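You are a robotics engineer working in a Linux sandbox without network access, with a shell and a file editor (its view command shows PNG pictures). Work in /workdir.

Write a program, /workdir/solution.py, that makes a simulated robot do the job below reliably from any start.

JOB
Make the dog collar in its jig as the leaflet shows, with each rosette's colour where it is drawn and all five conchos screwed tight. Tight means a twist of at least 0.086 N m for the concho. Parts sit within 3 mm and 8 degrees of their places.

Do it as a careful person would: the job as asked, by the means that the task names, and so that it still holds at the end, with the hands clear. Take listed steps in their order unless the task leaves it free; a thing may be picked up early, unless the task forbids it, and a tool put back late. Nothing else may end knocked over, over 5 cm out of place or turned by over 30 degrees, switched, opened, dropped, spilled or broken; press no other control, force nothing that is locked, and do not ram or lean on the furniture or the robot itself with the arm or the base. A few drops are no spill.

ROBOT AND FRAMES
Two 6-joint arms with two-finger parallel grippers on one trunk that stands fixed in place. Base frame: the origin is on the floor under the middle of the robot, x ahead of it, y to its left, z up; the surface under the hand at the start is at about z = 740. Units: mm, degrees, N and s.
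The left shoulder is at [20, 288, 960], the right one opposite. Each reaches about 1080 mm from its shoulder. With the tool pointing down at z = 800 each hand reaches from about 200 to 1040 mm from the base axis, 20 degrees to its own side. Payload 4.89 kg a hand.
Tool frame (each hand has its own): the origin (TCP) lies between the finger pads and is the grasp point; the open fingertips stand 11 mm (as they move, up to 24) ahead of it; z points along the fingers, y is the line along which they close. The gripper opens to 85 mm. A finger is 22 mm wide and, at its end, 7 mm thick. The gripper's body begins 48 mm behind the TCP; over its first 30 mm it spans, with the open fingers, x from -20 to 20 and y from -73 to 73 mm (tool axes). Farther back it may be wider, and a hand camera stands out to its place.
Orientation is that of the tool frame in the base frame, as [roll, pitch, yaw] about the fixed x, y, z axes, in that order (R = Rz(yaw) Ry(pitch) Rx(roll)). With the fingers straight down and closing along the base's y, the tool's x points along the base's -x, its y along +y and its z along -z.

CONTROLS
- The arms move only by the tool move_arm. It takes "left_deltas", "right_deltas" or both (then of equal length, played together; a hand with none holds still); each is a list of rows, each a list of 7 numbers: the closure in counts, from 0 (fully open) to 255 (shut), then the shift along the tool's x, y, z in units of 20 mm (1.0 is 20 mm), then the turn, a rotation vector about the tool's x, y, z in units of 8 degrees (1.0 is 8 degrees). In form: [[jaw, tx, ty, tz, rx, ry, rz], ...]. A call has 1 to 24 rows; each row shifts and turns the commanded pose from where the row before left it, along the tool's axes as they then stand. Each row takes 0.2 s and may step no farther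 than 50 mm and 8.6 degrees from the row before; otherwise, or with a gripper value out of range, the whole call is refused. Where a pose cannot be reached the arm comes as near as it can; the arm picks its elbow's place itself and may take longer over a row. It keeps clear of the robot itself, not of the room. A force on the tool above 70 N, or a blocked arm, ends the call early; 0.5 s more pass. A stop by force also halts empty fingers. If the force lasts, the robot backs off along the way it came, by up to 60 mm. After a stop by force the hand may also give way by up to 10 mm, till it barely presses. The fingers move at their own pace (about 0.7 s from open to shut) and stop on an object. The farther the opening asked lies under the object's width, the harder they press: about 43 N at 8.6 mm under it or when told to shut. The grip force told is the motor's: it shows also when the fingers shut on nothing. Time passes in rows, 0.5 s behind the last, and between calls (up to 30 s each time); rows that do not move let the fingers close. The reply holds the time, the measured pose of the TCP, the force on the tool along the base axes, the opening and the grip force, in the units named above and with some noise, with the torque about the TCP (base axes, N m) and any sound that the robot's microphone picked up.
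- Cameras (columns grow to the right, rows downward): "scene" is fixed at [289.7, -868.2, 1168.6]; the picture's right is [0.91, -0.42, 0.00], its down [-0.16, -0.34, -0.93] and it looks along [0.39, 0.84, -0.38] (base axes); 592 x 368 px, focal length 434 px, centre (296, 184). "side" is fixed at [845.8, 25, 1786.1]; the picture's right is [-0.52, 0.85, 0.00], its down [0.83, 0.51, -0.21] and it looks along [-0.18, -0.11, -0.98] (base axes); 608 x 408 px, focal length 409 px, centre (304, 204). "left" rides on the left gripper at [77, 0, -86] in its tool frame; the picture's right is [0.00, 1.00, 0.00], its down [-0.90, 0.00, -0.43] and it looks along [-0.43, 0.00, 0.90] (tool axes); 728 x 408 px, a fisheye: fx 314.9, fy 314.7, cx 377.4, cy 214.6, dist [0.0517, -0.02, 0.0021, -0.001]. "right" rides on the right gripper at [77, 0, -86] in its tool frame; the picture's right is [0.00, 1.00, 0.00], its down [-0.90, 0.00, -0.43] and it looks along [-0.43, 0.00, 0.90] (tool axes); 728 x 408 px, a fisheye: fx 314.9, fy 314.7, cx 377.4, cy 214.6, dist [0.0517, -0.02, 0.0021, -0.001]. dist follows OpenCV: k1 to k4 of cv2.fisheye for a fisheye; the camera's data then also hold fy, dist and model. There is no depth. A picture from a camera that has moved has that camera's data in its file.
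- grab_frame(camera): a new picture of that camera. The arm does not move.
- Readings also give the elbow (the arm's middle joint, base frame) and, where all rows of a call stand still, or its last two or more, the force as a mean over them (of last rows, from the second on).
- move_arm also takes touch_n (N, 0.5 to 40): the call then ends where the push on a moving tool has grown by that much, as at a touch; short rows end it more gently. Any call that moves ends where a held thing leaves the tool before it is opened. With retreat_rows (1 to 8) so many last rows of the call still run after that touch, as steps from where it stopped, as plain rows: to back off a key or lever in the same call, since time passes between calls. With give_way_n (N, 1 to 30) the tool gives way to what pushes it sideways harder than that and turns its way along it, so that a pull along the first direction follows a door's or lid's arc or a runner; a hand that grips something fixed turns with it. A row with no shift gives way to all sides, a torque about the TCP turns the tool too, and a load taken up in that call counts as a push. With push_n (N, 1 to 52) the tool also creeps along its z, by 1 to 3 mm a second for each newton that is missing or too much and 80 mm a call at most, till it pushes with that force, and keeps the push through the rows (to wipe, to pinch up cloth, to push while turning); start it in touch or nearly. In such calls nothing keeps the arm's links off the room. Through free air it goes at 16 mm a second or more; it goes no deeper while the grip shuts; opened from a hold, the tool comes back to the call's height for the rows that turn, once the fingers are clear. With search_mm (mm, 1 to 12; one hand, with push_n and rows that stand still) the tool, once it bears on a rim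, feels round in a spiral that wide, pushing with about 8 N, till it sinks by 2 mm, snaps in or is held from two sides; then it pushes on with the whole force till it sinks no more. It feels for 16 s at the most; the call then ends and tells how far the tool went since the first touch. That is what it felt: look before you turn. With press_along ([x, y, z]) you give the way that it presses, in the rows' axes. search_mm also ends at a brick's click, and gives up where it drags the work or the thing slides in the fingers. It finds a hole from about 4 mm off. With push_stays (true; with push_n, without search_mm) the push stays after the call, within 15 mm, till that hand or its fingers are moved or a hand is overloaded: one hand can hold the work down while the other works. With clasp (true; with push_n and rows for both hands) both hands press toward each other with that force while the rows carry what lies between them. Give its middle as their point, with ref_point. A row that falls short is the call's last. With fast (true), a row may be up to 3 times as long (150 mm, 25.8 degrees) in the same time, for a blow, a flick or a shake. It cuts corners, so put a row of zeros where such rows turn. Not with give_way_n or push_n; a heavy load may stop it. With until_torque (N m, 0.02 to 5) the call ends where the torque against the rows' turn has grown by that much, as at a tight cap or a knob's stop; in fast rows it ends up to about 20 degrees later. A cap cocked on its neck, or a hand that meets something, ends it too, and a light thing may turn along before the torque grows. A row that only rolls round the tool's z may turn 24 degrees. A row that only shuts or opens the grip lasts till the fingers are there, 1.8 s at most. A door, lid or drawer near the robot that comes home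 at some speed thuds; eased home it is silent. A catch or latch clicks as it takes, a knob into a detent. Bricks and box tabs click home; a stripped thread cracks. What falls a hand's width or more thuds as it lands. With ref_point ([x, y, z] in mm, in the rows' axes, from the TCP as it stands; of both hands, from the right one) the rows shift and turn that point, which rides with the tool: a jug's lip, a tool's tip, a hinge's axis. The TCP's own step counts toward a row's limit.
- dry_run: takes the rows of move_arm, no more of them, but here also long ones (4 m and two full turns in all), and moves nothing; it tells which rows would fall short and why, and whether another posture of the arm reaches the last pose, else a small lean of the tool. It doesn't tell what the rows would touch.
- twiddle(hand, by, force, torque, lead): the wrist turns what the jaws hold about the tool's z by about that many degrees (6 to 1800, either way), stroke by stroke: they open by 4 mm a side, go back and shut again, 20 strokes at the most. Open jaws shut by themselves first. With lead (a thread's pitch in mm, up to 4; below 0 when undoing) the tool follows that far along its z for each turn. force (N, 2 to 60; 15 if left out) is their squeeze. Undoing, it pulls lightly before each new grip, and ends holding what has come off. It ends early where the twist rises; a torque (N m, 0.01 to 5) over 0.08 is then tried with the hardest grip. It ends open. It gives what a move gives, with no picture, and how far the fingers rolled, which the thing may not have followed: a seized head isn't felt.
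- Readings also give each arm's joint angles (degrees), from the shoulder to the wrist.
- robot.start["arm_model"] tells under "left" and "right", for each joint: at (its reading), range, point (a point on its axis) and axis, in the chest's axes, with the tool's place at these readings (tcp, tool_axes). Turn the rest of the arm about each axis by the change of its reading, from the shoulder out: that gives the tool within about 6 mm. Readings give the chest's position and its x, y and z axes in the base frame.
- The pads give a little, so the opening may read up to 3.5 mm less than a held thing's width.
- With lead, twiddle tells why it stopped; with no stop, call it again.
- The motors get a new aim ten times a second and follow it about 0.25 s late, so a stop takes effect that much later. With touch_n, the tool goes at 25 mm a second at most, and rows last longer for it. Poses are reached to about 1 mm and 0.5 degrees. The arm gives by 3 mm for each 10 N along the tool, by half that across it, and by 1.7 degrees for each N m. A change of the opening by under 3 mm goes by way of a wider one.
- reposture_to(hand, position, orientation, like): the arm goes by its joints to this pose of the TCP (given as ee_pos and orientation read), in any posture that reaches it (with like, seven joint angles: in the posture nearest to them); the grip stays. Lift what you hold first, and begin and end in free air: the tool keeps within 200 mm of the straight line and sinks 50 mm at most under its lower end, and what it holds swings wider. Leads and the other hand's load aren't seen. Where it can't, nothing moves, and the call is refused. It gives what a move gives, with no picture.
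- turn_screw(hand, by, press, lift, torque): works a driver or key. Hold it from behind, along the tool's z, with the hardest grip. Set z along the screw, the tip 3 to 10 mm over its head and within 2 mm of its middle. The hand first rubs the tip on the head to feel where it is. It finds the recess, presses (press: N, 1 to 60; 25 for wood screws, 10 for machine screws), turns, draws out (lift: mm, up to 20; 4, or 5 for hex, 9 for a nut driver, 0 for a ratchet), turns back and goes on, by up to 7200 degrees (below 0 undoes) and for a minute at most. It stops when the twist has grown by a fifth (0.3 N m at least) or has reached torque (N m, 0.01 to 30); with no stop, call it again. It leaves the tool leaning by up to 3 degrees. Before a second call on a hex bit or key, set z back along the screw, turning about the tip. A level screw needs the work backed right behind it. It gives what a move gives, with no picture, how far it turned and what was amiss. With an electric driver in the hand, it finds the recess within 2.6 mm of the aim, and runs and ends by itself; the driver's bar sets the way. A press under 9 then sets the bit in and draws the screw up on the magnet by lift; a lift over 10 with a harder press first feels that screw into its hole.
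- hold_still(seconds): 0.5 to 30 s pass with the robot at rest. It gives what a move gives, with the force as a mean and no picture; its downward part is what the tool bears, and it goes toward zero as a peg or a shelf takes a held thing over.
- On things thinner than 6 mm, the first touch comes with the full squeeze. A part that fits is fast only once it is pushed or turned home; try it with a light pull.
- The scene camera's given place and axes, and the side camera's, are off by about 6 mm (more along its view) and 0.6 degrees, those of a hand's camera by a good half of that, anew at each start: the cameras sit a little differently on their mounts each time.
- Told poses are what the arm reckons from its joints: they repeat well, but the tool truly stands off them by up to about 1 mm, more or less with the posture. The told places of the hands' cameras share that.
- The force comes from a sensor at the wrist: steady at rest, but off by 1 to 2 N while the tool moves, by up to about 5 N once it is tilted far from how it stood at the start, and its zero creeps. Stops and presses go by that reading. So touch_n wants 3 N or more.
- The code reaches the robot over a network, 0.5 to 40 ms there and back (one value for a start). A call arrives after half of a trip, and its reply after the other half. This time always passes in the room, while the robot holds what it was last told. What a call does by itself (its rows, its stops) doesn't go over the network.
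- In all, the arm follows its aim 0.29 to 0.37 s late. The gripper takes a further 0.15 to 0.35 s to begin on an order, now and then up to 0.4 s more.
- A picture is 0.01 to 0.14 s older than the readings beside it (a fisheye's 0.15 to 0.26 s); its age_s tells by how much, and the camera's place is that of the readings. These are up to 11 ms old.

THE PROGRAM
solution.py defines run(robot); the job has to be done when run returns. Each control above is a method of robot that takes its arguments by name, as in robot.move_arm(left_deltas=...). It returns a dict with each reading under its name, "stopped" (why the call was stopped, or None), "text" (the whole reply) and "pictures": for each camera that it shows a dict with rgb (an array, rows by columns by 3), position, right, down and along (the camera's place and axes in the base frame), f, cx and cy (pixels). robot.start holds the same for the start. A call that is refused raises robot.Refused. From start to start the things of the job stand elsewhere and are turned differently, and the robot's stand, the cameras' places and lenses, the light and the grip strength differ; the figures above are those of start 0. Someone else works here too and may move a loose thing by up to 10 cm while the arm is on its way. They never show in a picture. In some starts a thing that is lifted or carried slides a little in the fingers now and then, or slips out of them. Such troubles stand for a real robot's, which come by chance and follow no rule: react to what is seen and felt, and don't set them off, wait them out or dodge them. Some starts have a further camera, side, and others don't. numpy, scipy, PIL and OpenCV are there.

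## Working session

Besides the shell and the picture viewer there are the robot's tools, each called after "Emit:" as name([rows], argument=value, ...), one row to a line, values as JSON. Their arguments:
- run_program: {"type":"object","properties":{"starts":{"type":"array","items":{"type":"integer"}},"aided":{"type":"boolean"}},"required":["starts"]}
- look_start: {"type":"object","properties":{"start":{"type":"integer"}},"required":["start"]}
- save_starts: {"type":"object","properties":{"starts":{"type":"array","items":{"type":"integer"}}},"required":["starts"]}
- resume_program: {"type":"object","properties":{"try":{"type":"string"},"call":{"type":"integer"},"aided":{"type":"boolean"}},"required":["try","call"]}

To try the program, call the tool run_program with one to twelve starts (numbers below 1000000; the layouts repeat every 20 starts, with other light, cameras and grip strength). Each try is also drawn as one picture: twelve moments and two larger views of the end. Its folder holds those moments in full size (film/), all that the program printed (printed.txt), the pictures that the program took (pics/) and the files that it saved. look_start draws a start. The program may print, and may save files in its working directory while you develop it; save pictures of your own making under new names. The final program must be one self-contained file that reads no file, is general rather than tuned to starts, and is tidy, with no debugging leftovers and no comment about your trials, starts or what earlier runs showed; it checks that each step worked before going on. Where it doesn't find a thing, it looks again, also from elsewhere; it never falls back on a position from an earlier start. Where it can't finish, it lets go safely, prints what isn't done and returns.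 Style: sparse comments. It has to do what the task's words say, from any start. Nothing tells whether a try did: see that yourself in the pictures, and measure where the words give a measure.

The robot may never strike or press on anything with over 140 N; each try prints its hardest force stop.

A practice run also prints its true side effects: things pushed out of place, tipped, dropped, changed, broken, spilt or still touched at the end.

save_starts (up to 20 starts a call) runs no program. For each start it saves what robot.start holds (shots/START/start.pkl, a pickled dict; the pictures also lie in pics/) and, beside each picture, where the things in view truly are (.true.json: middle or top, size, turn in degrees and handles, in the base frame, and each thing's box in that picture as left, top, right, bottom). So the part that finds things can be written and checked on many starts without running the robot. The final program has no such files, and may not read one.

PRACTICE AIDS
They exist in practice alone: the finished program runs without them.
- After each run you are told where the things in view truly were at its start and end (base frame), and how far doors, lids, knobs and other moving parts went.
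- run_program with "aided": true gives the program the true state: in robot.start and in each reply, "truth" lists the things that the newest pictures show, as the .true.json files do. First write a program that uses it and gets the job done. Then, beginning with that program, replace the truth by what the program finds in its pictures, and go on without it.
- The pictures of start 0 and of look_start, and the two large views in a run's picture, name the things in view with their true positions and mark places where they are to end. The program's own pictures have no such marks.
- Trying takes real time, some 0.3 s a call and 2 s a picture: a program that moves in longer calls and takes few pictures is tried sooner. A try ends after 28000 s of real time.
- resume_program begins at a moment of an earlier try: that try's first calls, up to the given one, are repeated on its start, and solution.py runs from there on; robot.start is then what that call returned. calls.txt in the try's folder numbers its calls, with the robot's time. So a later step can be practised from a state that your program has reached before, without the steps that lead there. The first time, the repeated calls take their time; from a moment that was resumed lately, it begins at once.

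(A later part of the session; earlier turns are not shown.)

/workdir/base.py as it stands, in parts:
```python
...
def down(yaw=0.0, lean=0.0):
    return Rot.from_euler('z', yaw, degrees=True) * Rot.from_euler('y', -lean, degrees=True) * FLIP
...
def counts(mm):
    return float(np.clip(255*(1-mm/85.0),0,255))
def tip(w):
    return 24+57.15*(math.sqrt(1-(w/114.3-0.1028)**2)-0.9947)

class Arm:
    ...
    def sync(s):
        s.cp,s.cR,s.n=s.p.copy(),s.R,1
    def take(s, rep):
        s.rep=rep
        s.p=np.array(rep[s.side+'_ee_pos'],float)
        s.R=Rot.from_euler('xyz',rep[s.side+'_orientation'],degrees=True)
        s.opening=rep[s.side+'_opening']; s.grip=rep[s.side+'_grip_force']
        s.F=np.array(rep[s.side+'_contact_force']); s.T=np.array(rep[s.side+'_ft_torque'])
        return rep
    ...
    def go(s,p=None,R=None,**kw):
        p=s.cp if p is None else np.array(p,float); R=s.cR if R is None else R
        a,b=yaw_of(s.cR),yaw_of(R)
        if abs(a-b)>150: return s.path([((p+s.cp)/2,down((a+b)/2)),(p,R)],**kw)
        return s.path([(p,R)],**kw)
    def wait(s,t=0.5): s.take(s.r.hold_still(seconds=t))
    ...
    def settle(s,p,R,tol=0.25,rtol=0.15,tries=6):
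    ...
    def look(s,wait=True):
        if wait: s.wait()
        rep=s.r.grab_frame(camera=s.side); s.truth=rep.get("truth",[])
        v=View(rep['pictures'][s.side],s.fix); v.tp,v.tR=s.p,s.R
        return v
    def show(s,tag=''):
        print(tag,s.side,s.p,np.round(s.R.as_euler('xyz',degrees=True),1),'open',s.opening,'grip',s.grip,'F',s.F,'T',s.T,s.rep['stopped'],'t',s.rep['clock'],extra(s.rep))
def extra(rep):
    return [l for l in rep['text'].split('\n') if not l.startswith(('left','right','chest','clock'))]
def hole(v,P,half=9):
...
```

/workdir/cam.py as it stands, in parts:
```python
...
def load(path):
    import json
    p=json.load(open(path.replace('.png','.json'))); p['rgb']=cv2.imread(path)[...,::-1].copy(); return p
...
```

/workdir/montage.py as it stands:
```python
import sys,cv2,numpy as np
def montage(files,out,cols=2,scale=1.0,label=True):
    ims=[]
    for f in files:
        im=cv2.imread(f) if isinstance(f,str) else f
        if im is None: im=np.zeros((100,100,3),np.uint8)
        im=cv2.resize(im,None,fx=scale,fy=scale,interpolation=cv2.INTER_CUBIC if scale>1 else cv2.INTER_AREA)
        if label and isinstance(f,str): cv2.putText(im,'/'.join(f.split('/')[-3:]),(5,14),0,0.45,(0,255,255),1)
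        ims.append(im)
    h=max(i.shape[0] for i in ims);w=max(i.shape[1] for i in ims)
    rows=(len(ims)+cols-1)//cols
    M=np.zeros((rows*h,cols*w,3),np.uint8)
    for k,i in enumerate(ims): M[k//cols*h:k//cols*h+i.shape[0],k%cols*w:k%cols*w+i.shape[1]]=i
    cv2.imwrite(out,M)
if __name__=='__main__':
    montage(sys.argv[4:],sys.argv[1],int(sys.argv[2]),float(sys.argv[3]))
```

Emit:
run_program(starts=[0], aided=true)

```text
start 0: the program ran to its end; ended at 150 s after 123 calls; force stops 0; side effects: none; picture: runs/006_start0/film.png
truly, at the start (base frame, mm): face strap middle [720.0, -45.0, 764.0], turned -90.0 degrees; inlay strip middle [780.0, -45.0, 763.0], turned -90.0 degrees; large rosette middle [750.0, 285.0, 763.0], turned -90.0 degrees; large rosette middle [675.0, -305.0, 763.0], turned -90.0 degrees; large rosette middle [605.0, 285.0, 763.0], turned -90.0 degrees; large rosette middle [675.0, -375.0, 763.0], turned -90.0 degrees; large rosette middle [675.0, 215.0, 763.0], turned -90.0 degrees; small rosette middle [605.0, -305.0, 762.0], turned -90.0 degrees; small rosette middle [605.0, 215.0, 762.0], turned -90.0 degrees; small rosette middle [750.0, -375.0, 762.0], turned -90.0 degrees; small rosette middle [675.0, 285.0, 762.0], turned -90.0 degrees; small rosette middle [605.0, -375.0, 762.0], turned -90.0 degrees; concho middle [837.0, 43.0, 745.0], turned 65.0 degrees; concho middle [845.0, -52.0, 745.0], turned -22.0 degrees; concho middle [808.0, 260.0, 757.0], turned 165.0 degrees; concho middle [902.0, -242.0, 745.0], turned 18.0 degrees
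truly, at the end (base frame, mm): face strap middle [635.0, -44.0, 770.0], turned -90.0 degrees; inlay strip middle [634.0, -45.0, 772.0], turned -90.0 degrees; large rosette middle [750.0, 285.0, 763.0], turned -90.0 degrees; large rosette middle [675.0, -305.0, 763.0], turned -90.0 degrees; large rosette middle [605.0, 285.0, 763.0], turned -90.0 degrees; large rosette middle [675.0, -375.0, 763.0], turned -90.0 degrees; large rosette middle [675.0, 215.0, 763.0], turned -90.0 degrees; small rosette middle [605.0, -305.0, 762.0], turned -90.0 degrees; small rosette middle [605.0, 215.0, 762.0], turned -90.0 degrees; small rosette middle [750.0, -375.0, 762.0], turned -90.0 degrees; small rosette middle [675.0, 285.0, 762.0], turned -90.0 degrees; small rosette middle [605.0, -375.0, 762.0], turned -90.0 degrees; concho middle [837.0, 43.0, 745.0], turned 65.0 degrees; concho middle [845.0, -52.0, 745.0], turned -22.0 degrees; concho middle [808.0, 260.0, 757.0], turned 165.0 degrees; concho middle [902.0, -242.0, 745.0], turned 18.0 degrees
 0.42] [ 0.   0.1 -0.1]
   settle [ 0.3  -0.1   0.02] [ 0.   0.  -0.1]
   settle [0.3  0.2  0.62] [-0.1 -0.1  0.2]
   settle [-0.8   0.4  -0.18] [ 0.   0.1 -0.1]
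   settle [-0.1   0.   -0.28] [ 0. -0. -0.]
[([635.0, -45.0, 786.0], -90.0, 0)]
down left [635.6 -43.8 799. ] [180.   0.  90.] open 28.1 grip 41.8 F [ 0.2 -0.3  0.1] T [ 0.04  0.03 -0.01] None t 105.5 []
down left [635.6 -43.8 794.5] [180.   0.  90.] open 28.1 grip 42.6 F [-0.4 -0.3  0. ] T [ 0.03 -0.07  0.  ] None t 107.2 []
down left [635.7 -43.8 791.6] [180.   0.  90.] open 28.1 grip 43.0 F [ 0.5 -0.7  0.5] T [0.09 0.05 0.01] stopped in row 5 (left hand): the force on the tool changed by as much as was asked; the commanded pose now lies on the row's line, as far along as the tool got t 109.2 ["stopped in row 5 (left hand): the force on the tool changed by as much as was asked; the commanded pose now lies on the row's line, as far along as the tool got"]
[([635.0, -45.0, 773.0], -90.0, 0)]
[([635.0, -45.0, 770.0], -90.0, 0)]
   settle [ 0.02 -0.01  0.26] [ 0.  -0.1  0.2]
   settle [-0.18 -0.11 -0.04] [-0.   0.1 -0. ]
grip left [780.2 -43.8 782.9] [-179.9    0.    90. ] open 14.8 grip 43.1 F [-0.1 -0.4  0. ] T [ 0.07 -0.01  0.02] None t 122.0 []
rel [ 0.11  0.21 19.74]
lifted left [780.4 -43.7 812.5] [-179.9    0.    90. ] open 14.8 grip 43.1 F [-0.1 -0.4 -0.4] T [ 0.05 -0.03 -0.01] None t 125.2 []
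[([780.0, -45.0, 793.0], -90.0, 0)]
   settle [-0.07 -0.1   0.06] [-0.1 -0.1 -0.3]
   settle [ 0.33 -0.3   0.36] [ 0.   0.  -0.1]
   settle [-0.07  0.4   0.36] [ 0.  -0.1 -0. ]
   settle [ 0.33 -0.2  -0.24] [0.1 0.1 0.2]
   settle [0.53 0.2  0.26] [-0.  -0.1 -0.1]
   settle [-0.27  0.3  -0.24] [ 0.   0.  -0.1]
[([635.0, -44.0, 785.0], -90.0, 0)]
down left [635.  -43.4 799.6] [-180.     0.    89.9] open 14.8 grip 43.0 F [0.2 0.  0.1] T [0.   0.02 0.  ] None t 142.3 []
down left [634.9 -43.6 795.7] [-180.     0.    89.9] open 14.8 grip 43.1 F [-0.6  0.2  2.5] T [ 0.02 -0.1   0.01] None t 144.1 []
down left [634.9 -43.6 795.8] [-180.     0.    89.9] open 14.8 grip 42.5 F [ 0.4 -0.5  1.3] T [0.04 0.   0.02] stopped in row 4 (left hand): the force on the tool changed by as much as was asked; the commanded pose now lies on the row's line, as far along as the tool got t 145.3 ["stopped in row 4 (left hand): the force on the tool changed by as much as was asked; the commanded pose now lies on the row's line, as far along as the tool got"]
[([635.0, -44.0, 776.0], -90.0, 0)]
[([634.0, -45.0, 772.0], -90.0, 0)]
```

```bash
cd /workdir; cat runs/006*/printed.txt;  python3 montage.py v/a.png 3 0.9 $(ls runs/006_start0/pics/*left.png | tail -n 12)
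```

```text
calib left 26 [ 3.56  0.5  -0.56 -0.05  0.32  0.  ] 0.17261733925958353 [0.38 1.31 0.76]
('touch', 22, 24.072637444951383) left [740.5 145.8 775.9] [-180.     0.1  179.8] open 22.6 grip 0.0 F [ 0.1 -0.3  0.7] T [ 0.07 -0.03  0.02] stopped in row 17 (left hand): the force on the tool changed by as much as was asked; the commanded pose now lies on the row's line, as far along as the tool got t 31.1 ["stopped in row 17 (left hand): the force on the tool changed by as much as was asked; the commanded pose now lies on the row's line, as far along as the tool got"]
('touch', 40, 22.52985266290885) left [740.5 146.6 774.6] [ 180.     0.1 -179.7] open 40.3 grip 0.1 F [0.  0.  0.8] T [ 0.01 -0.01  0.02] stopped in row 18 (left hand): the force on the tool changed by as much as was asked; the commanded pose now lies on the row's line, as far along as the tool got t 37.8 ["stopped in row 18 (left hand): the force on the tool changed by as much as was asked; the commanded pose now lies on the row's line, as far along as the tool got"]
('touch', 60, 18.96127115675288) left [740.3 146.3 770.8] [180.    0.  179.9] open 60.3 grip 0.1 F [0.4 0.2 0.6] T [-0.02 -0.02  0.01] stopped in row 22 (left hand): the force on the tool changed by as much as was asked; the commanded pose now lies on the row's line, as far along as the tool got t 45.4 ["stopped in row 22 (left hand): the force on the tool changed by as much as was asked; the commanded pose now lies on the row's line, as far along as the tool got"]
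strap top left [635.6 -15.7 791.6] [179.9   0.1 179.9] open 0.0 grip 34.3 F [ 0.  -0.2  0.6] T [ 0.   -0.05  0.02] stopped in row 11 (left hand): the force on the tool changed by as much as was asked; the commanded pose now lies on the row's line, as far along as the tool got t 52.8 ["stopped in row 11 (left hand): the force on the tool changed by as much as was asked; the commanded pose now lies on the row's line, as far along as the tool got"]
rail top left [613.4 -15.6 791.8] [-180.     0.1  -89.9] open 0.0 grip 32.8 F [ 0.2 -0.2  0.7] T [0.03 0.02 0.  ] stopped in row 11 (left hand): the force on the tool changed by as much as was asked; the commanded pose now lies on the row's line, as far along as the tool got t 61.4 ["stopped in row 11 (left hand): the force on the tool changed by as much as was asked; the commanded pose now lies on the row's line, as far along as the tool got"]
post top left [635.6 -43.3 809. ] [-180.     0.1  -89.9] open 0.0 grip 33.0 F [ 0.2 -0.2  0.5] T [ 0.03  0.   -0.01] stopped in row 6 (left hand): the force on the tool changed by as much as was asked; the commanded pose now lies on the row's line, as far along as the tool got t 66.0 ["stopped in row 6 (left hand): the force on the tool changed by as much as was asked; the commanded pose now lies on the row's line, as far along as the tool got"]
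   settle [-0.28 -0.11 -0.18] [-0.  0. -0.]
   settle [0.22 0.39 0.22] [ 0.  -0.1 -0. ]
   settle [-0.18 -0.01 -0.08] [0.1 0.1 0.2]
   settle [ 0.12 -0.01 -0.08] [-0.  -0.1 -0.3]
   settle [0.22 0.29 0.12] [ 0.1  0.  -0. ]
   settle [ 0.22 -0.31 -0.38] [-0.  0. -0.]
grip left [720.6 -44.  782.1] [-180.    0.   90.] open 28.1 grip 42.2 F [ 0.1 -0.5  0. ] T [ 0.06  0.   -0.03] None t 87.6 []
rel [ 0.31 -0.22 17.34]
lifted left [720.7 -43.9 811.8] [-180.    0.   90.] open 28.1 grip 42.2 F [-0.3 -0.3 -0.5] T [ 0.04 -0.07 -0.01] None t 91.0 []
[([720.0, -45.0, 794.0], -90.0, 0)]
   settle [ 0.7  -0.2   0.42] [ 0.   0.1 -0.1]
   settle [ 0.3  -0.1   0.02] [ 0.   0.  -0.1]
   settle [0.3  0.2  0.62] [-0.1 -0.1  0.2]
   settle [-0.8   0.4  -0.18] [ 0.   0.1 -0.1]
   settle [-0.1   0.   -0.28] [ 0. -0. -0.]
[([635.0, -45.0, 786.0], -90.0, 0)]
down left [635.6 -43.8 799. ] [180.   0.  90.] open 28.1 grip 41.8 F [ 0.2 -0.3  0.1] T [ 0.04  0.03 -0.01] None t 105.5 []
down left [635.6 -43.8 794.5] [180.   0.  90.] open 28.1 grip 42.6 F [-0.4 -0.3  0. ] T [ 0.03 -0.07  0.  ] None t 107.2 []
down left [635.7 -43.8 791.6] [180.   0.  90.] open 28.1 grip 43.0 F [ 0.5 -0.7  0.5] T [0.09 0.05 0.01] stopped in row 5 (left hand): the force on the tool changed by as much as was asked; the commanded pose now lies on the row's line, as far along as the tool got t 109.2 ["stopped in row 5 (left hand): the force on the tool changed by as much as was asked; the commanded pose now lies on the row's line, as far along as the tool got"]
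[([635.0, -45.0, 773.0], -90.0, 0)]
[([635.0, -45.0, 770.0], -90.0, 0)]
   settle [ 0.02 -0.01  0.26] [ 0.  -0.1  0.2]
   settle [-0.18 -0.11 -0.04] [-0.   0.1 -0. ]
grip left [780.2 -43.8 782.9] [-179.9    0.    90. ] open 14.8 grip 43.1 F [-0.1 -0.4  0. ] T [ 0.07 -0.01  0.02] None t 122.0 []
rel [ 0.11  0.21 19.74]
lifted left [780.4 -43.7 812.5] [-179.9    0.    90. ] open 14.8 grip 43.1 F [-0.1 -0.4 -0.4] T [ 0.05 -0.03 -0.01] None t 125.2 []
[([780.0, -45.0, 793.0], -90.0, 0)]
   settle [-0.07 -0.1   0.06] [-0.1 -0.1 -0.3]
   settle [ 0.33 -0.3   0.36] [ 0.   0.  -0.1]
   settle [-0.07  0.4   0.36] [ 0.  -0.1 -0. ]
   settle [ 0.33 -0.2  -0.24] [0.1 0.1 0.2]
   settle [0.53 0.2  0.26] [-0.  -0.1 -0.1]
   settle [-0.27  0.3  -0.24] [ 0.   0.  -0.1]
[([635.0, -44.0, 785.0], -90.0, 0)]
down left [635.  -43.4 799.6] [-180.     0.    89.9] open 14.8 grip 43.0 F [0.2 0.  0.1] T [0.   0.02 0.  ] None t 142.3 []
down left [634.9 -43.6 795.7] [-180.     0.    89.9] open 14.8 grip 43.1 F [-0.6  0.2  2.5] T [ 0.02 -0.1   0.01] None t 144.1 []
down left [634.9 -43.6 795.8] [-180.     0.    89.9] open 14.8 grip 42.5 F [ 0.4 -0.5  1.3] T [0.04 0.   0.02] stopped in row 4 (left hand): the force on the tool changed by as much as was asked; the commanded pose now lies on the row's line, as far along as the tool got t 145.3 ["stopped in row 4 (left hand): the force on the tool changed by as much as was asked; the commanded pose now lies on the row's line, as far along as the tool got"]
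[([635.0, -44.0, 776.0], -90.0, 0)]
[([634.0, -45.0, 772.0], -90.0, 0)]
```

View /workdir/v/a.png

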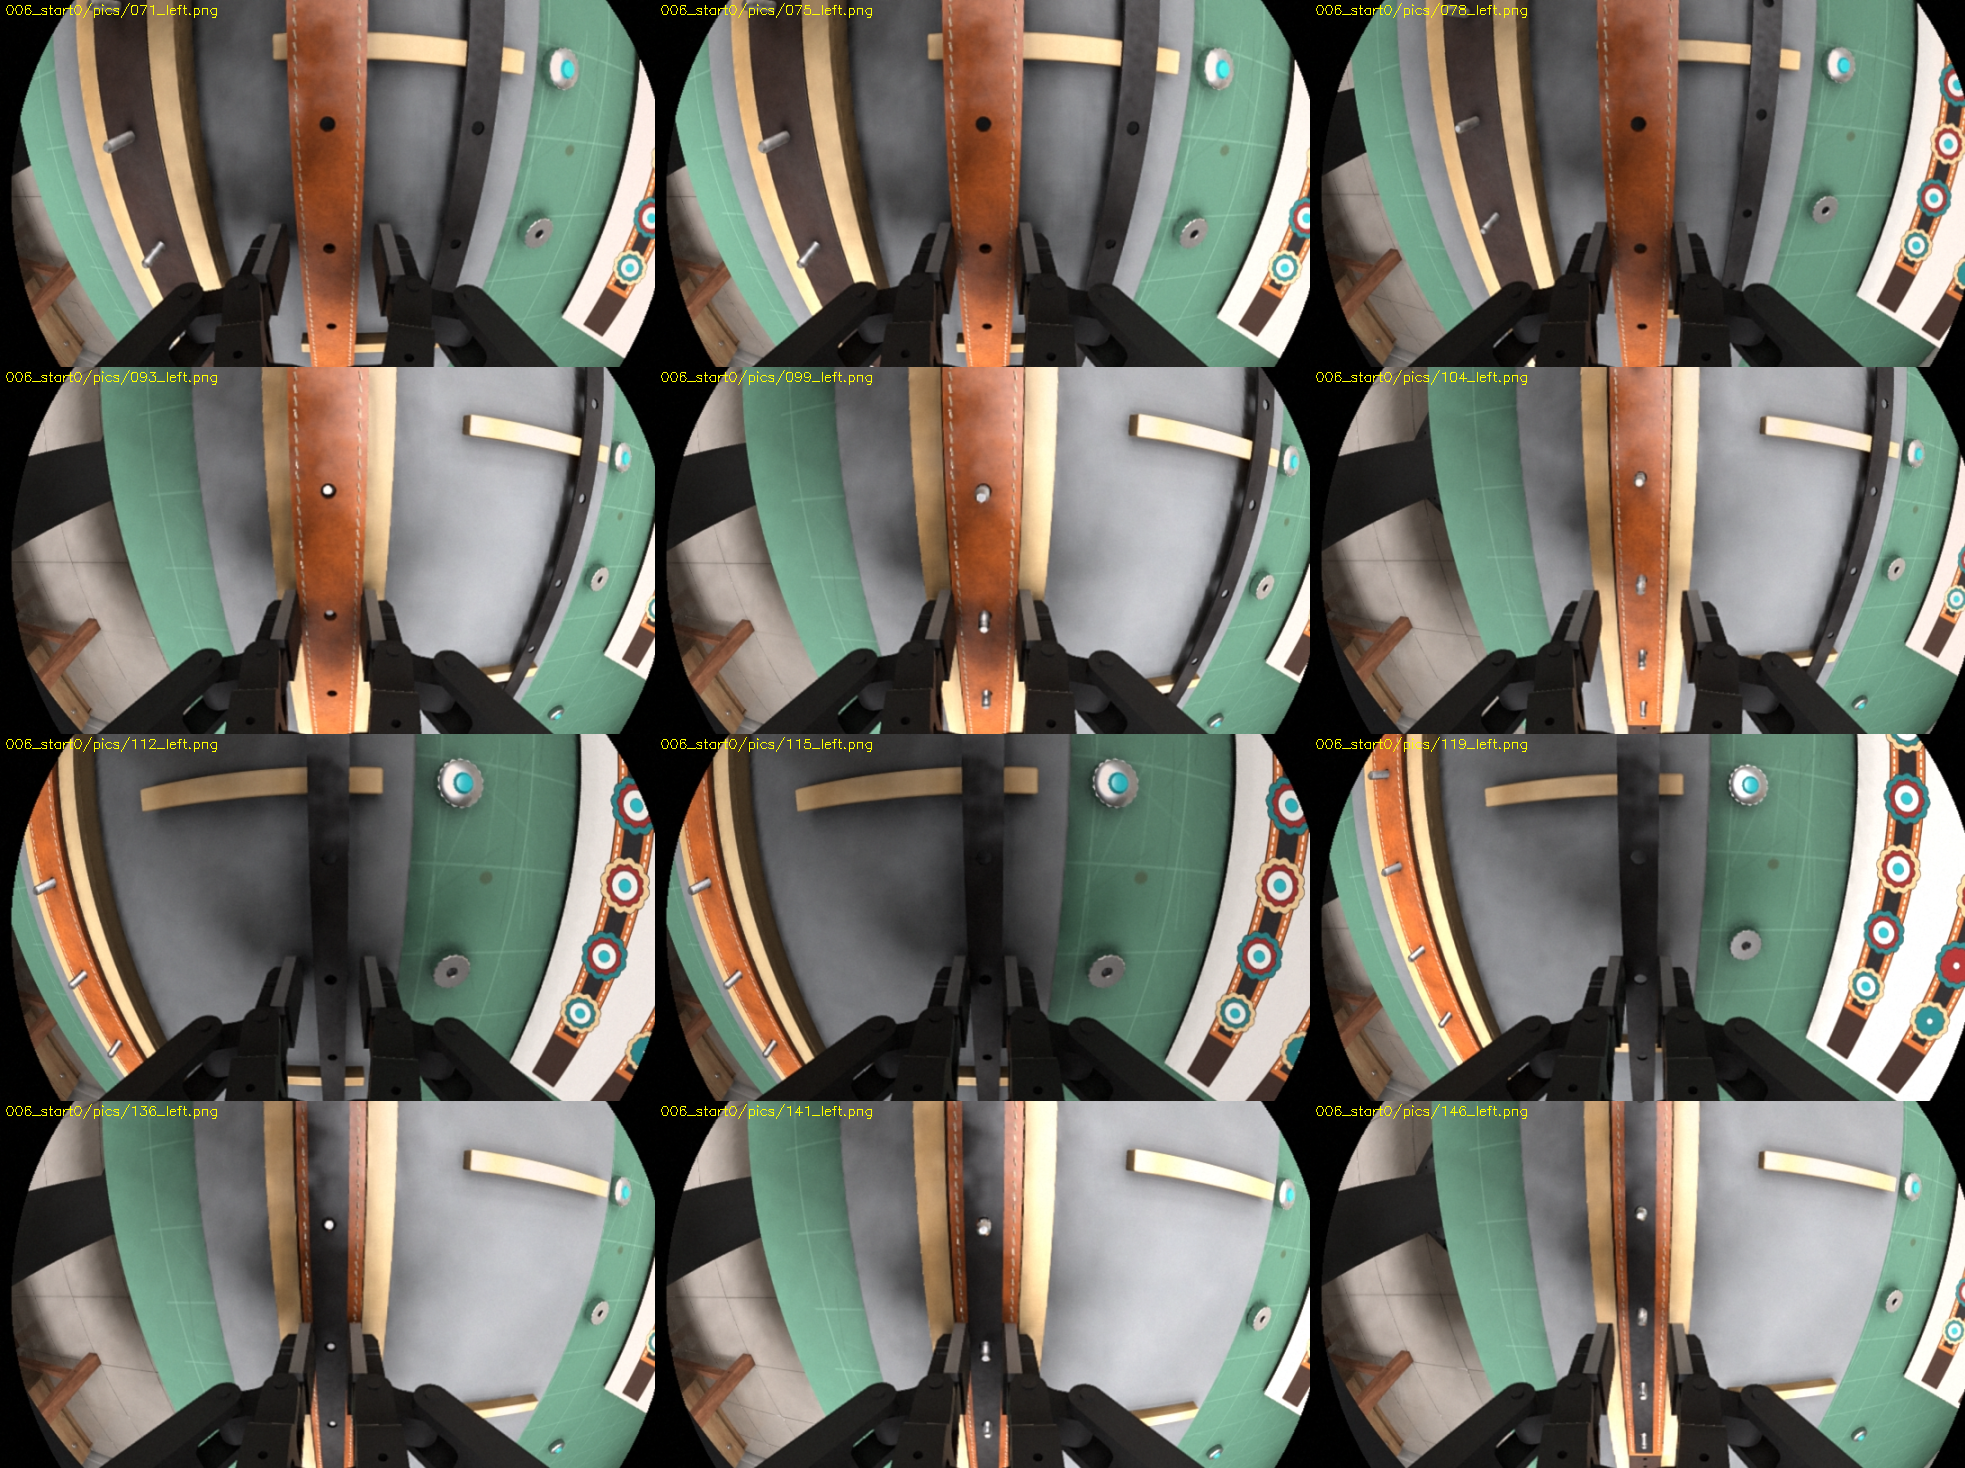

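```bash
cd /workdir; sed -i "s/s.rep\['stopped'\],'t'/'t'/; s/return \[l for l in rep/return [l[:260] for l in rep/" base.py
cat > body.py <<'E'
def truth(a,name,near=None):
    L=[(t['centre'],t['yaw'],t['tilt']) for t in getattr(a,'truth',None) or a.rep.get('truth',[]) if t['name']==name]
    return L if near is None or not L else min(L,key=lambda t:np.linalg.norm(np.array(t[0])-near))
def run(robot):
    a=Arm(robot,'left'); b=Arm(robot,'right')
    a.fix,H=pickle.load(open('/workdir/runs/006_start0/cal.pkl','rb')); O=H[2].copy()
    E=O-[720,-45,0]; E[2]=0
    R=down(-90)
    post=lambda k: np.array([O[0]-85,O[1]+56*k,785])
    for name,P,w,k,off in(('large rosette',[675,215,761],40,0,0),('large rosette',[605,285,761],40,2,1.0),('large rosette',[750,285,761],40,-2,2.0),('small rosette',[605,215,761],30,0,0)):
        P=E+P
        a.go(a.cp*[1,1,0]+[0,0,830]); a.go(P+[0,0,60],R,jaw=counts(w+12)); a.look()
        g=P+[0,0,tip(w)-2]
        a.go(g,step=15); a.go(jaw=255); a.show('grip')
        rel=a.R.inv().apply(P-a.p); print('rel',rel)
        a.go(g+[0,0,40],step=15)
        tgt=post(k)+[0,0,tip(w)-2+1.5]
        tgt[:2]-=R.apply(rel)[:2]; tgt[1]+=off
        a.go(tgt+[0,0,10]); a.settle(tgt,R,tol=0.4,rtol=1); v=a.look(); print(truth(a,name,post(k)))
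        ok=a.go(a.cp-[0,0,9.5 if w==40 else 6],step=1,touch_n=4); a.show('down')
        if not ok and a.p[2]>tgt[2]-4:
            a.look()
            a.take(robot.move_arm(left_deltas=[[255,0,0,0,0,0,0]]*3,push_n=4,search_mm=3)); a.sync(); a.show('search'); a.look()
        a.go(jaw=counts(w+10)); a.go(a.cp+[0,0,30]); a.look(); print(truth(a,name,post(k)))
    P=E+[837,43,740]; w=22
    a.go(P+[0,0,100],down(0),jaw=counts(36)); a.go(P+[0,0,50]); a.look()
    a.go(P+[0,0,25.2],step=10); a.wait(); a.look(); a.go(jaw=255); a.show('grip'); rel=a.R.inv().apply(P-a.p); print('rel',rel)
    a.go(P+[0,0,90],step=20); a.look()
    R=down(0)
    tgt=post(0)+[0,0,25.2+1.5]; tgt[:2]-=R.apply(rel)[:2]
    a.go(tgt+[0,0,15]); a.settle(tgt,R,tol=0.3,rtol=1); a.look(); print(truth(a,'concho',post(0)))
    a.go(a.cp-[0,0,8],step=0.5,touch_n=3); a.show('down'); a.look(); print(truth(a,'concho',post(0)))
E
cat base.py body.py > solution.py
```

```text
(no output)
```

Emit:
resume_program(try="runs/006_start0", call=123, aided=true)

```text
start 0: the program ran to its end; ended at 269 s after 105 calls; force stops 0; side effects: collar concho1 is still touched; picture: runs/007_start0/film.png
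truly, at the start (base frame, mm): face strap middle [720.0, -45.0, 764.0], turned -90.0 degrees; inlay strip middle [780.0, -45.0, 763.0], turned -90.0 degrees; large rosette middle [750.0, 285.0, 763.0], turned -90.0 degrees; large rosette middle [675.0, -305.0, 763.0], turned -90.0 degrees; large rosette middle [605.0, 285.0, 763.0], turned -90.0 degrees; large rosette middle [675.0, -375.0, 763.0], turned -90.0 degrees; large rosette middle [675.0, 215.0, 763.0], turned -90.0 degrees; small rosette middle [605.0, -305.0, 762.0], turned -90.0 degrees; small rosette middle [605.0, 215.0, 762.0], turned -90.0 degrees; small rosette middle [750.0, -375.0, 762.0], turned -90.0 degrees; small rosette middle [675.0, 285.0, 762.0], turned -90.0 degrees; small rosette middle [605.0, -375.0, 762.0], turned -90.0 degrees; concho middle [837.0, 43.0, 745.0], turned 65.0 degrees; concho middle [845.0, -52.0, 745.0], turned -22.0 degrees; concho middle [808.0, 260.0, 757.0], turned 165.0 degrees; concho middle [902.0, -242.0, 745.0], turned 18.0 degrees
truly, at the end (base frame, mm): face strap middle [635.0, -44.0, 770.0], turned -90.0 degrees; inlay strip middle [634.0, -44.0, 773.0], turned -90.0 degrees; large rosette middle [634.0, -157.0, 775.0], turned -90.0 degrees; large rosette middle [675.0, -305.0, 763.0], turned -90.0 degrees; large rosette middle [634.0, 68.0, 775.0], turned -90.0 degrees; large rosette middle [675.0, -375.0, 763.0], turned -90.0 degrees; large rosette middle [635.0, -44.0, 775.0], turned -90.0 degrees; small rosette middle [605.0, -305.0, 762.0], turned -90.0 degrees; small rosette middle [635.0, -44.0, 779.0], turned -90.0 degrees; small rosette middle [750.0, -375.0, 762.0], turned -90.0 degrees; small rosette middle [675.0, 285.0, 762.0],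 turned -90.0 degrees; small rosette middle [605.0, -375.0, 762.0], turned -90.0 degrees; concho middle [635.0, -44.0, 787.0], turned 66.0 degrees; concho middle [845.0, -52.0, 745.0], turned -22.0 degrees; concho middle [808.0, 260.0, 757.0], turned 165.0 degrees; concho middle [902.0, -242.0, 745.0], turned 18.0 degrees
, -90.0, 1)
down left [634.4 -44.  798.5] [-180.     0.    89.9] open 40.0 grip 42.5 F [-0.2 -0.4  0.3] T [ 0.07 -0.04  0.02] t 172.4 []
([635.0, -45.0, 775.0], -90.0, 0)
grip left [604.9 285.8 781.2] [-179.9    0.    90.1] open 40.0 grip 42.1 F [ 0.1 -0.4  1. ] T [ 0.06 -0.02  0.01] t 183.3 []
rel [ 0.51  0.51 20.2 ]
   settle [ 0.44 -0.    0.67] [-0.1  0.  -0. ]
   settle [-0.06  0.3   0.37] [-0.   0.   0.1]
([634.0, 68.0, 789.0], -90.0, 1)
down left [634.6  68.9 798.3] [-180.     0.    90.1] open 40.0 grip 42.3 F [ 0.  -0.2  0.2] T [0.03 0.   0.01] t 194.3 []
([634.0, 68.0, 775.0], -90.0, 0)
grip left [750.4 286.2 781.5] [180.    0.1  90.1] open 40.0 grip 42.9 F [ 0.1 -0.1  0.7] T [-0.01  0.    0.01] t 204.3 []
rel [ 0.15 -0.02 20.5 ]
   settle [-0.2   0.64  0.27] [-0.1  0.  -0.1]
   settle [-0.3   0.24  0.57] [0.3 0.1 0.1]
([635.0, -154.0, 789.0], -90.0, 1)
down left [ 635.7 -153.7  805.6] [-179.9   -0.3   90.1] open 40.0 grip 42.1 F [ 0.1 -0.6  1.5] T [0.08 0.   0.04] t 215.7 ["stopped in row 6 (left hand): the force on the tool changed by as much as was asked; the commanded pose now lies on the row's line, as far along as the tool got"]
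search left [ 634.5 -155.9  793.8] [-180.    -0.1   90.1] open 40.0 grip 42.2 F [ 0.1 -0.3  1.1] T [ 0.01 -0.03  0.02] t 221.7 ['the left tool went since the first touch: [-1.1, -2.0, -11.6]', 'stopped in row 3 (left hand): it sank and bears again, or is held from two sides; the commanded pose is now the measured one']
([634.0, -157.0, 775.0], -90.0, 0)
grip left [605.3 216.7 782.2] [180.   -0.1  90.1] open 30.0 grip 43.0 F [-0.1  0.   0.2] T [ 0.01 -0.03 -0.01] t 233.8 []
rel [-0.42  0.08 21.2 ]
   settle [-0.6  -0.04  0.53] [-0.4  0.1 -0.2]
   settle [-0.3   0.16  0.43] [-0.   0.1  0.1]
([635.0, -45.0, 789.0], -90.0, 1)
down left [635.2 -43.1 802.2] [-179.9    0.    90.1] open 30.0 grip 43.3 F [ 0.2 -0.5  0.3] T [ 0.06 -0.01  0.  ] t 244.3 []
([635.0, -44.0, 778.0], -90.0, 0)
grip left [837.1  44.2 765.7] [-180.    -0.2  180. ] open 20.4 grip 42.9 F [-0.1 -0.5  0. ] T [ 0.07 -0.03  0.02] t 257.5 []
rel [-0.37  0.11 25.7 ]
   settle [-0.11 -0.1  -0.1 ] [-0.2 -0.1 -0.1]
([634.0, -44.0, 791.0], 66.0, 0)
down left [635.1 -44.  807.8] [-179.9    0.1  179.9] open 20.4 grip 42.8 F [ 0.2 -0.3  0.5] T [ 0.03 -0.01  0.02] t 268.1 ["stopped in row 13 (left hand): the force on the tool changed by as much as was asked; the commanded pose now lies on the row's line, as far along as the tool got"]
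([635.0, -44.0, 787.0], 66.0, 0)
```

```bash
cd /workdir; ls runs; cat runs/007*/printed.txt;  python3 montage.py v/a.png 3 0.9 $(ls runs/007_start0/pics/*left.png | tail -n 15); tail -3 runs/007*/calls.txt
```

```text
002_start0
003_start0
003_start10
003_start3
004_start0
005_start0
006_start0
007_start0
grip left [674.5 216.1 781.2] [-180.     0.    89.9] open 40.0 grip 42.7 F [ 0.3 -0.6  0.3] T [0.07 0.03 0.02] t 156.9 []
rel [ 0.22  0.88 20.2 ]
   settle [ 0.3   0.3  -0.13] [0.1 0.1 0.1]
   settle [ 0.7  -0.2  -0.13] [-0.   0.   0.2]
   settle [0.4  0.1  0.07] [ 0.  -0.   0.1]
   settle [-0.3   0.   -0.13] [ 0.   0.  -0.1]
([634.0, -45.0, 789.0], -90.0, 1)
down left [634.4 -44.  798.5] [-180.     0.    89.9] open 40.0 grip 42.5 F [-0.2 -0.4  0.3] T [ 0.07 -0.04  0.02] t 172.4 []
([635.0, -45.0, 775.0], -90.0, 0)
grip left [604.9 285.8 781.2] [-179.9    0.    90.1] open 40.0 grip 42.1 F [ 0.1 -0.4  1. ] T [ 0.06 -0.02  0.01] t 183.3 []
rel [ 0.51  0.51 20.2 ]
   settle [ 0.44 -0.    0.67] [-0.1  0.  -0. ]
   settle [-0.06  0.3   0.37] [-0.   0.   0.1]
([634.0, 68.0, 789.0], -90.0, 1)
down left [634.6  68.9 798.3] [-180.     0.    90.1] open 40.0 grip 42.3 F [ 0.  -0.2  0.2] T [0.03 0.   0.01] t 194.3 []
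([634.0, 68.0, 775.0], -90.0, 0)
grip left [750.4 286.2 781.5] [180.    0.1  90.1] open 40.0 grip 42.9 F [ 0.1 -0.1  0.7] T [-0.01  0.    0.01] t 204.3 []
rel [ 0.15 -0.02 20.5 ]
   settle [-0.2   0.64  0.27] [-0.1  0.  -0.1]
   settle [-0.3   0.24  0.57] [0.3 0.1 0.1]
([635.0, -154.0, 789.0], -90.0, 1)
down left [ 635.7 -153.7  805.6] [-179.9   -0.3   90.1] open 40.0 grip 42.1 F [ 0.1 -0.6  1.5] T [0.08 0.   0.04] t 215.7 ["stopped in row 6 (left hand): the force on the tool changed by as much as was asked; the commanded pose now lies on the row's line, as far along as the tool got"]
search left [ 634.5 -155.9  793.8] [-180.    -0.1   90.1] open 40.0 grip 42.2 F [ 0.1 -0.3  1.1] T [ 0.01 -0.03  0.02] t 221.7 ['the left tool went since the first touch: [-1.1, -2.0, -11.6]', 'stopped in row 3 (left hand): it sank and bears again, or is held from two sides; the commanded pose is now the measured one']
([634.0, -157.0, 775.0], -90.0, 0)
grip left [605.3 216.7 782.2] [180.   -0.1  90.1] open 30.0 grip 43.0 F [-0.1  0.   0.2] T [ 0.01 -0.03 -0.01] t 233.8 []
rel [-0.42  0.08 21.2 ]
   settle [-0.6  -0.04  0.53] [-0.4  0.1 -0.2]
   settle [-0.3   0.16  0.43] [-0.   0.1  0.1]
([635.0, -45.0, 789.0], -90.0, 1)
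down left [635.2 -43.1 802.2] [-179.9    0.    90.1] open 30.0 grip 43.3 F [ 0.2 -0.5  0.3] T [ 0.06 -0.01  0.  ] t 244.3 []
([635.0, -44.0, 778.0], -90.0, 0)
grip left [837.1  44.2 765.7] [-180.    -0.2  180. ] open 20.4 grip 42.9 F [-0.1 -0.5  0. ] T [ 0.07 -0.03  0.02] t 257.5 []
rel [-0.37  0.11 25.7 ]
   settle [-0.11 -0.1  -0.1 ] [-0.2 -0.1 -0.1]
([634.0, -44.0, 791.0], 66.0, 0)
down left [635.1 -44.  807.8] [-179.9    0.1  179.9] open 20.4 grip 42.8 F [ 0.2 -0.3  0.5] T [ 0.03 -0.01  0.02] t 268.1 ["stopped in row 13 (left hand): the force on the tool changed by as much as was asked; the commanded pose now lies on the row's line, as far along as the tool got"]
([635.0, -44.0, 787.0], 66.0, 0)
226 268.1 s move_arm
227 269.1 s hold_still
228 269.1 s grab_frame
```

View /workdir/v/a.png

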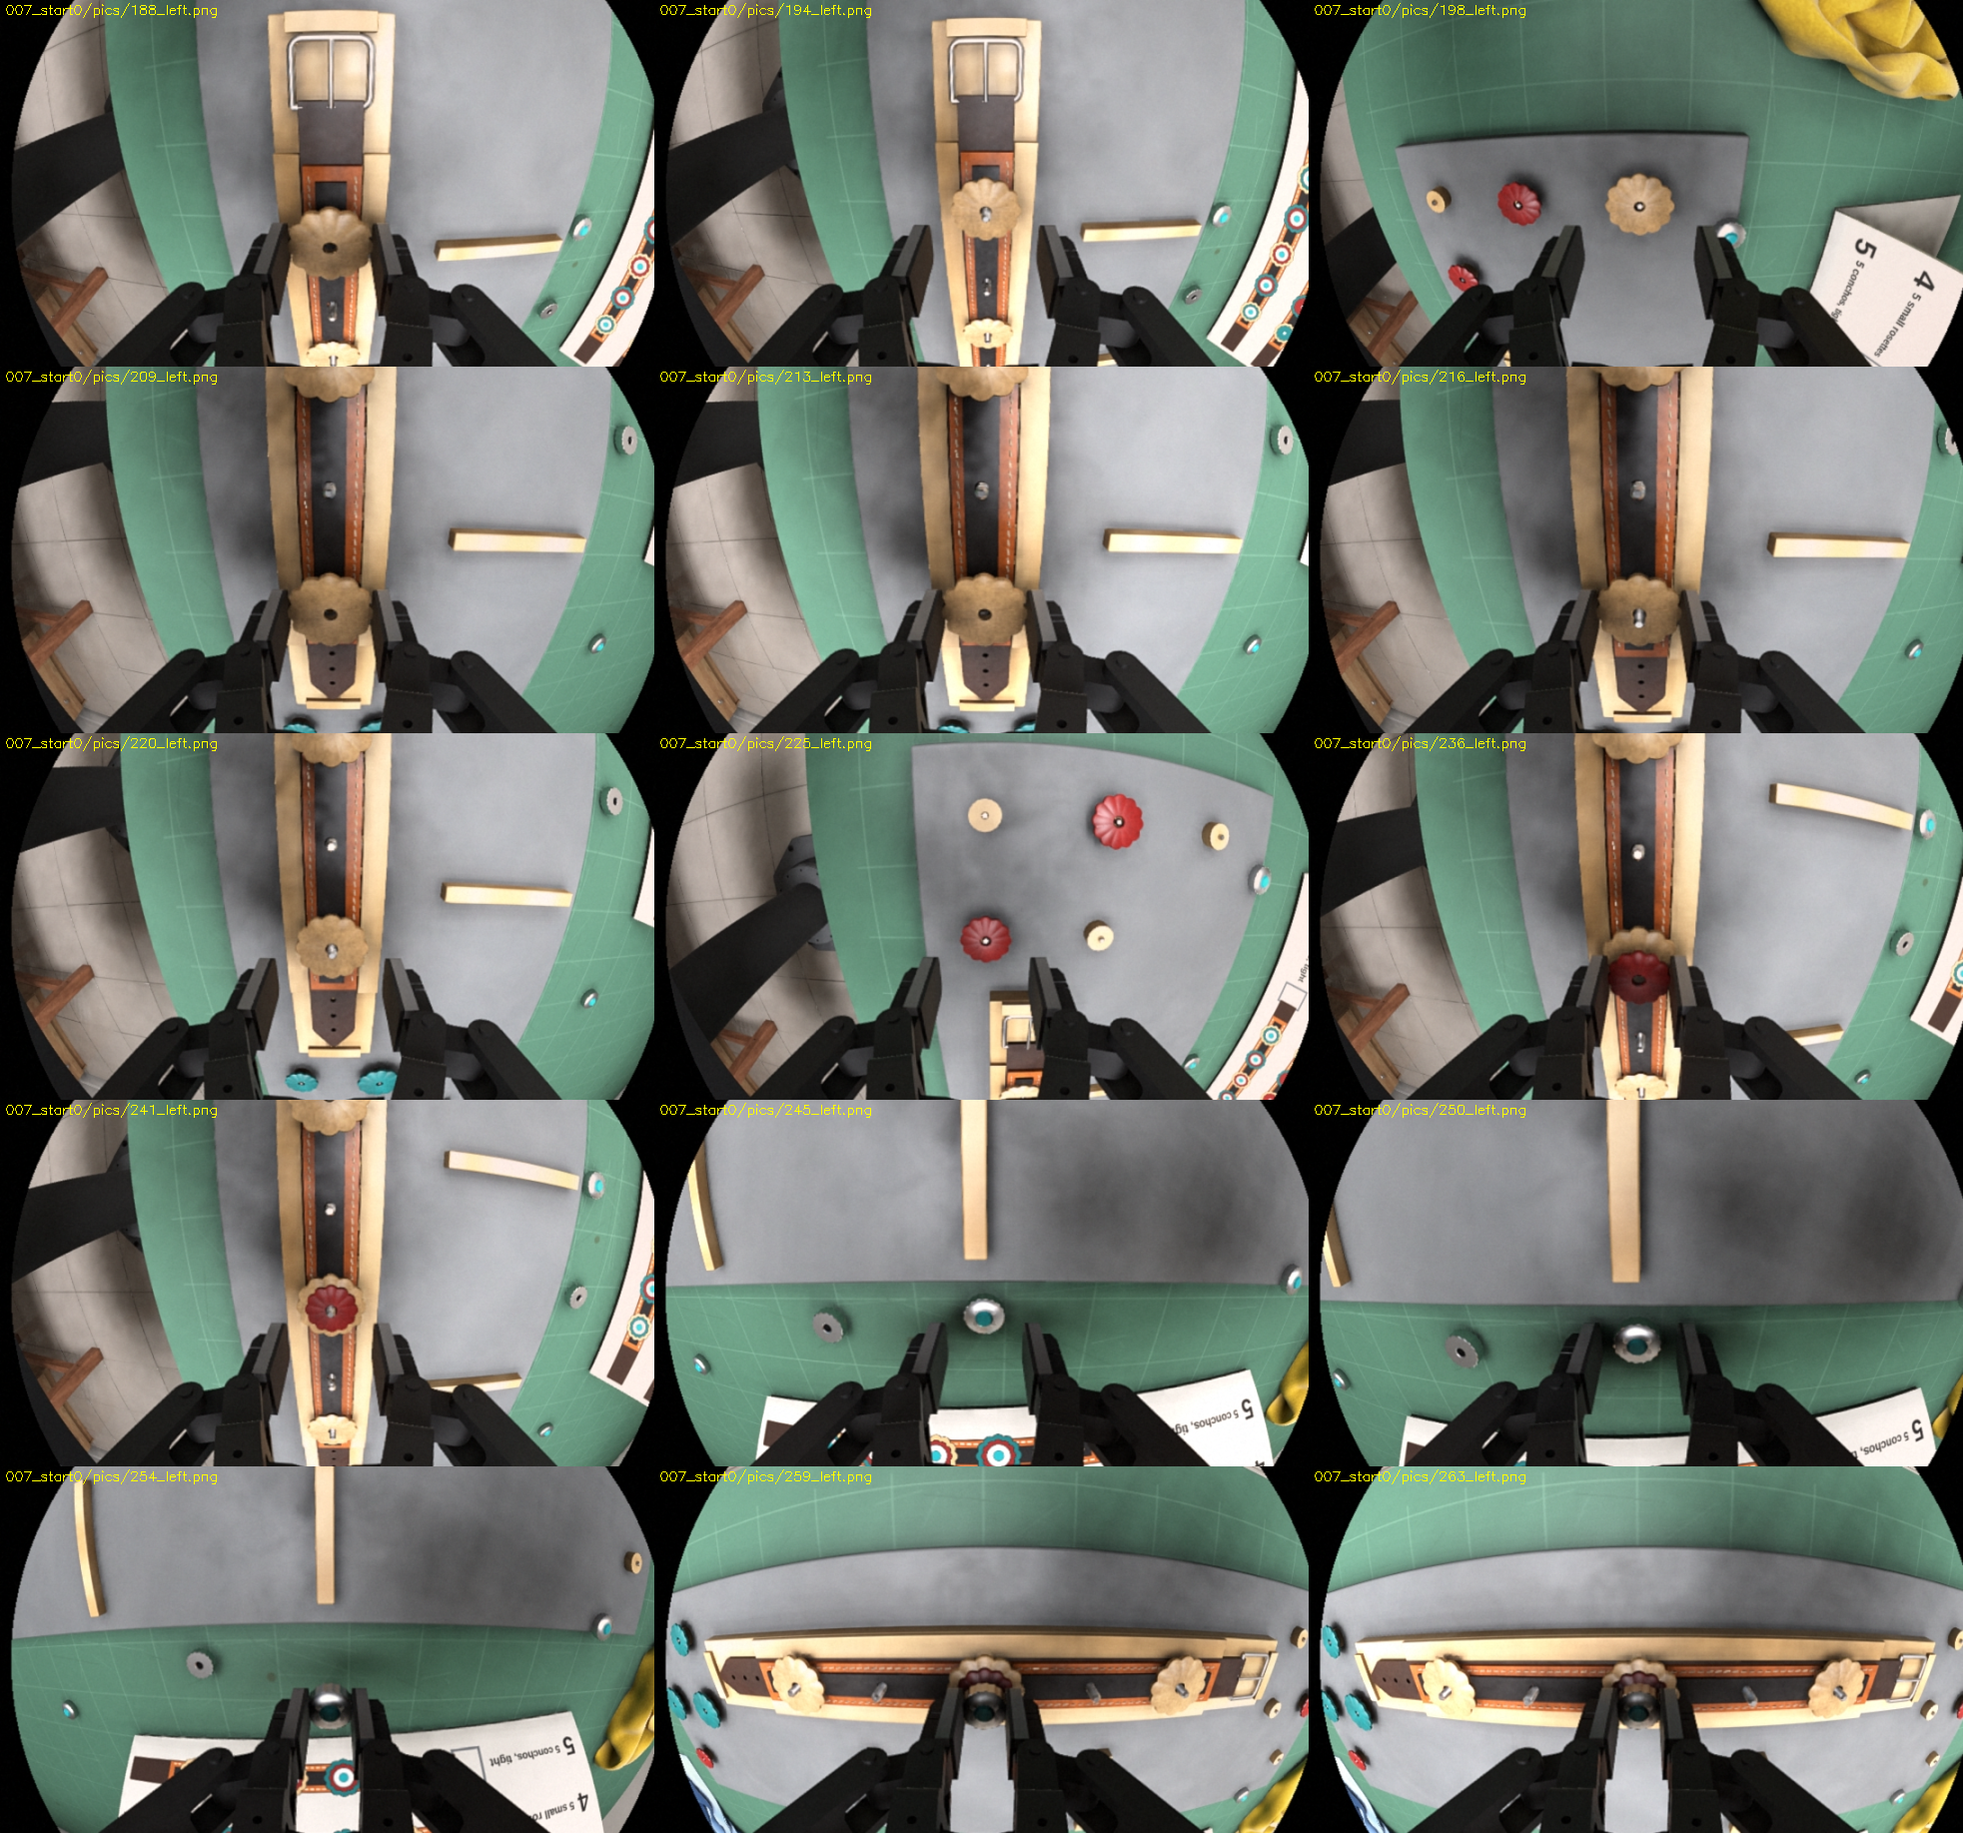

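```bash
cd /workdir; cat > body.py <<'E'
def truth(a,name,near=None):
    L=[(t['centre'],t['yaw'],t['tilt']) for t in getattr(a,'truth',None) or a.rep.get('truth',[]) if t['name']==name]
    return L if near is None or not L else min(L,key=lambda t:np.linalg.norm(np.array(t[0])-near))
def run(robot):
    robot.start=robot.hold_still(seconds=0.5)
    a=Arm(robot,'left')
    post=np.array([635,-44,785])
    for k in range(8):
        a.take(robot.twiddle(hand='left',by=360,lead=0.8,torque=0.11)); a.sync(); a.show('tw'); a.look(False); print(truth(a,'concho',post))
        if k==0: print(a.rep['text'], a.rep.keys())
        if 'twist' in a.rep['text'] and a.p[2]<806 and k>3: break
    a.go(a.p+[0,0,30],jaw=counts(32)); a.look()
E
cat base.py body.py > solution.py
```

```text
(no output)
```

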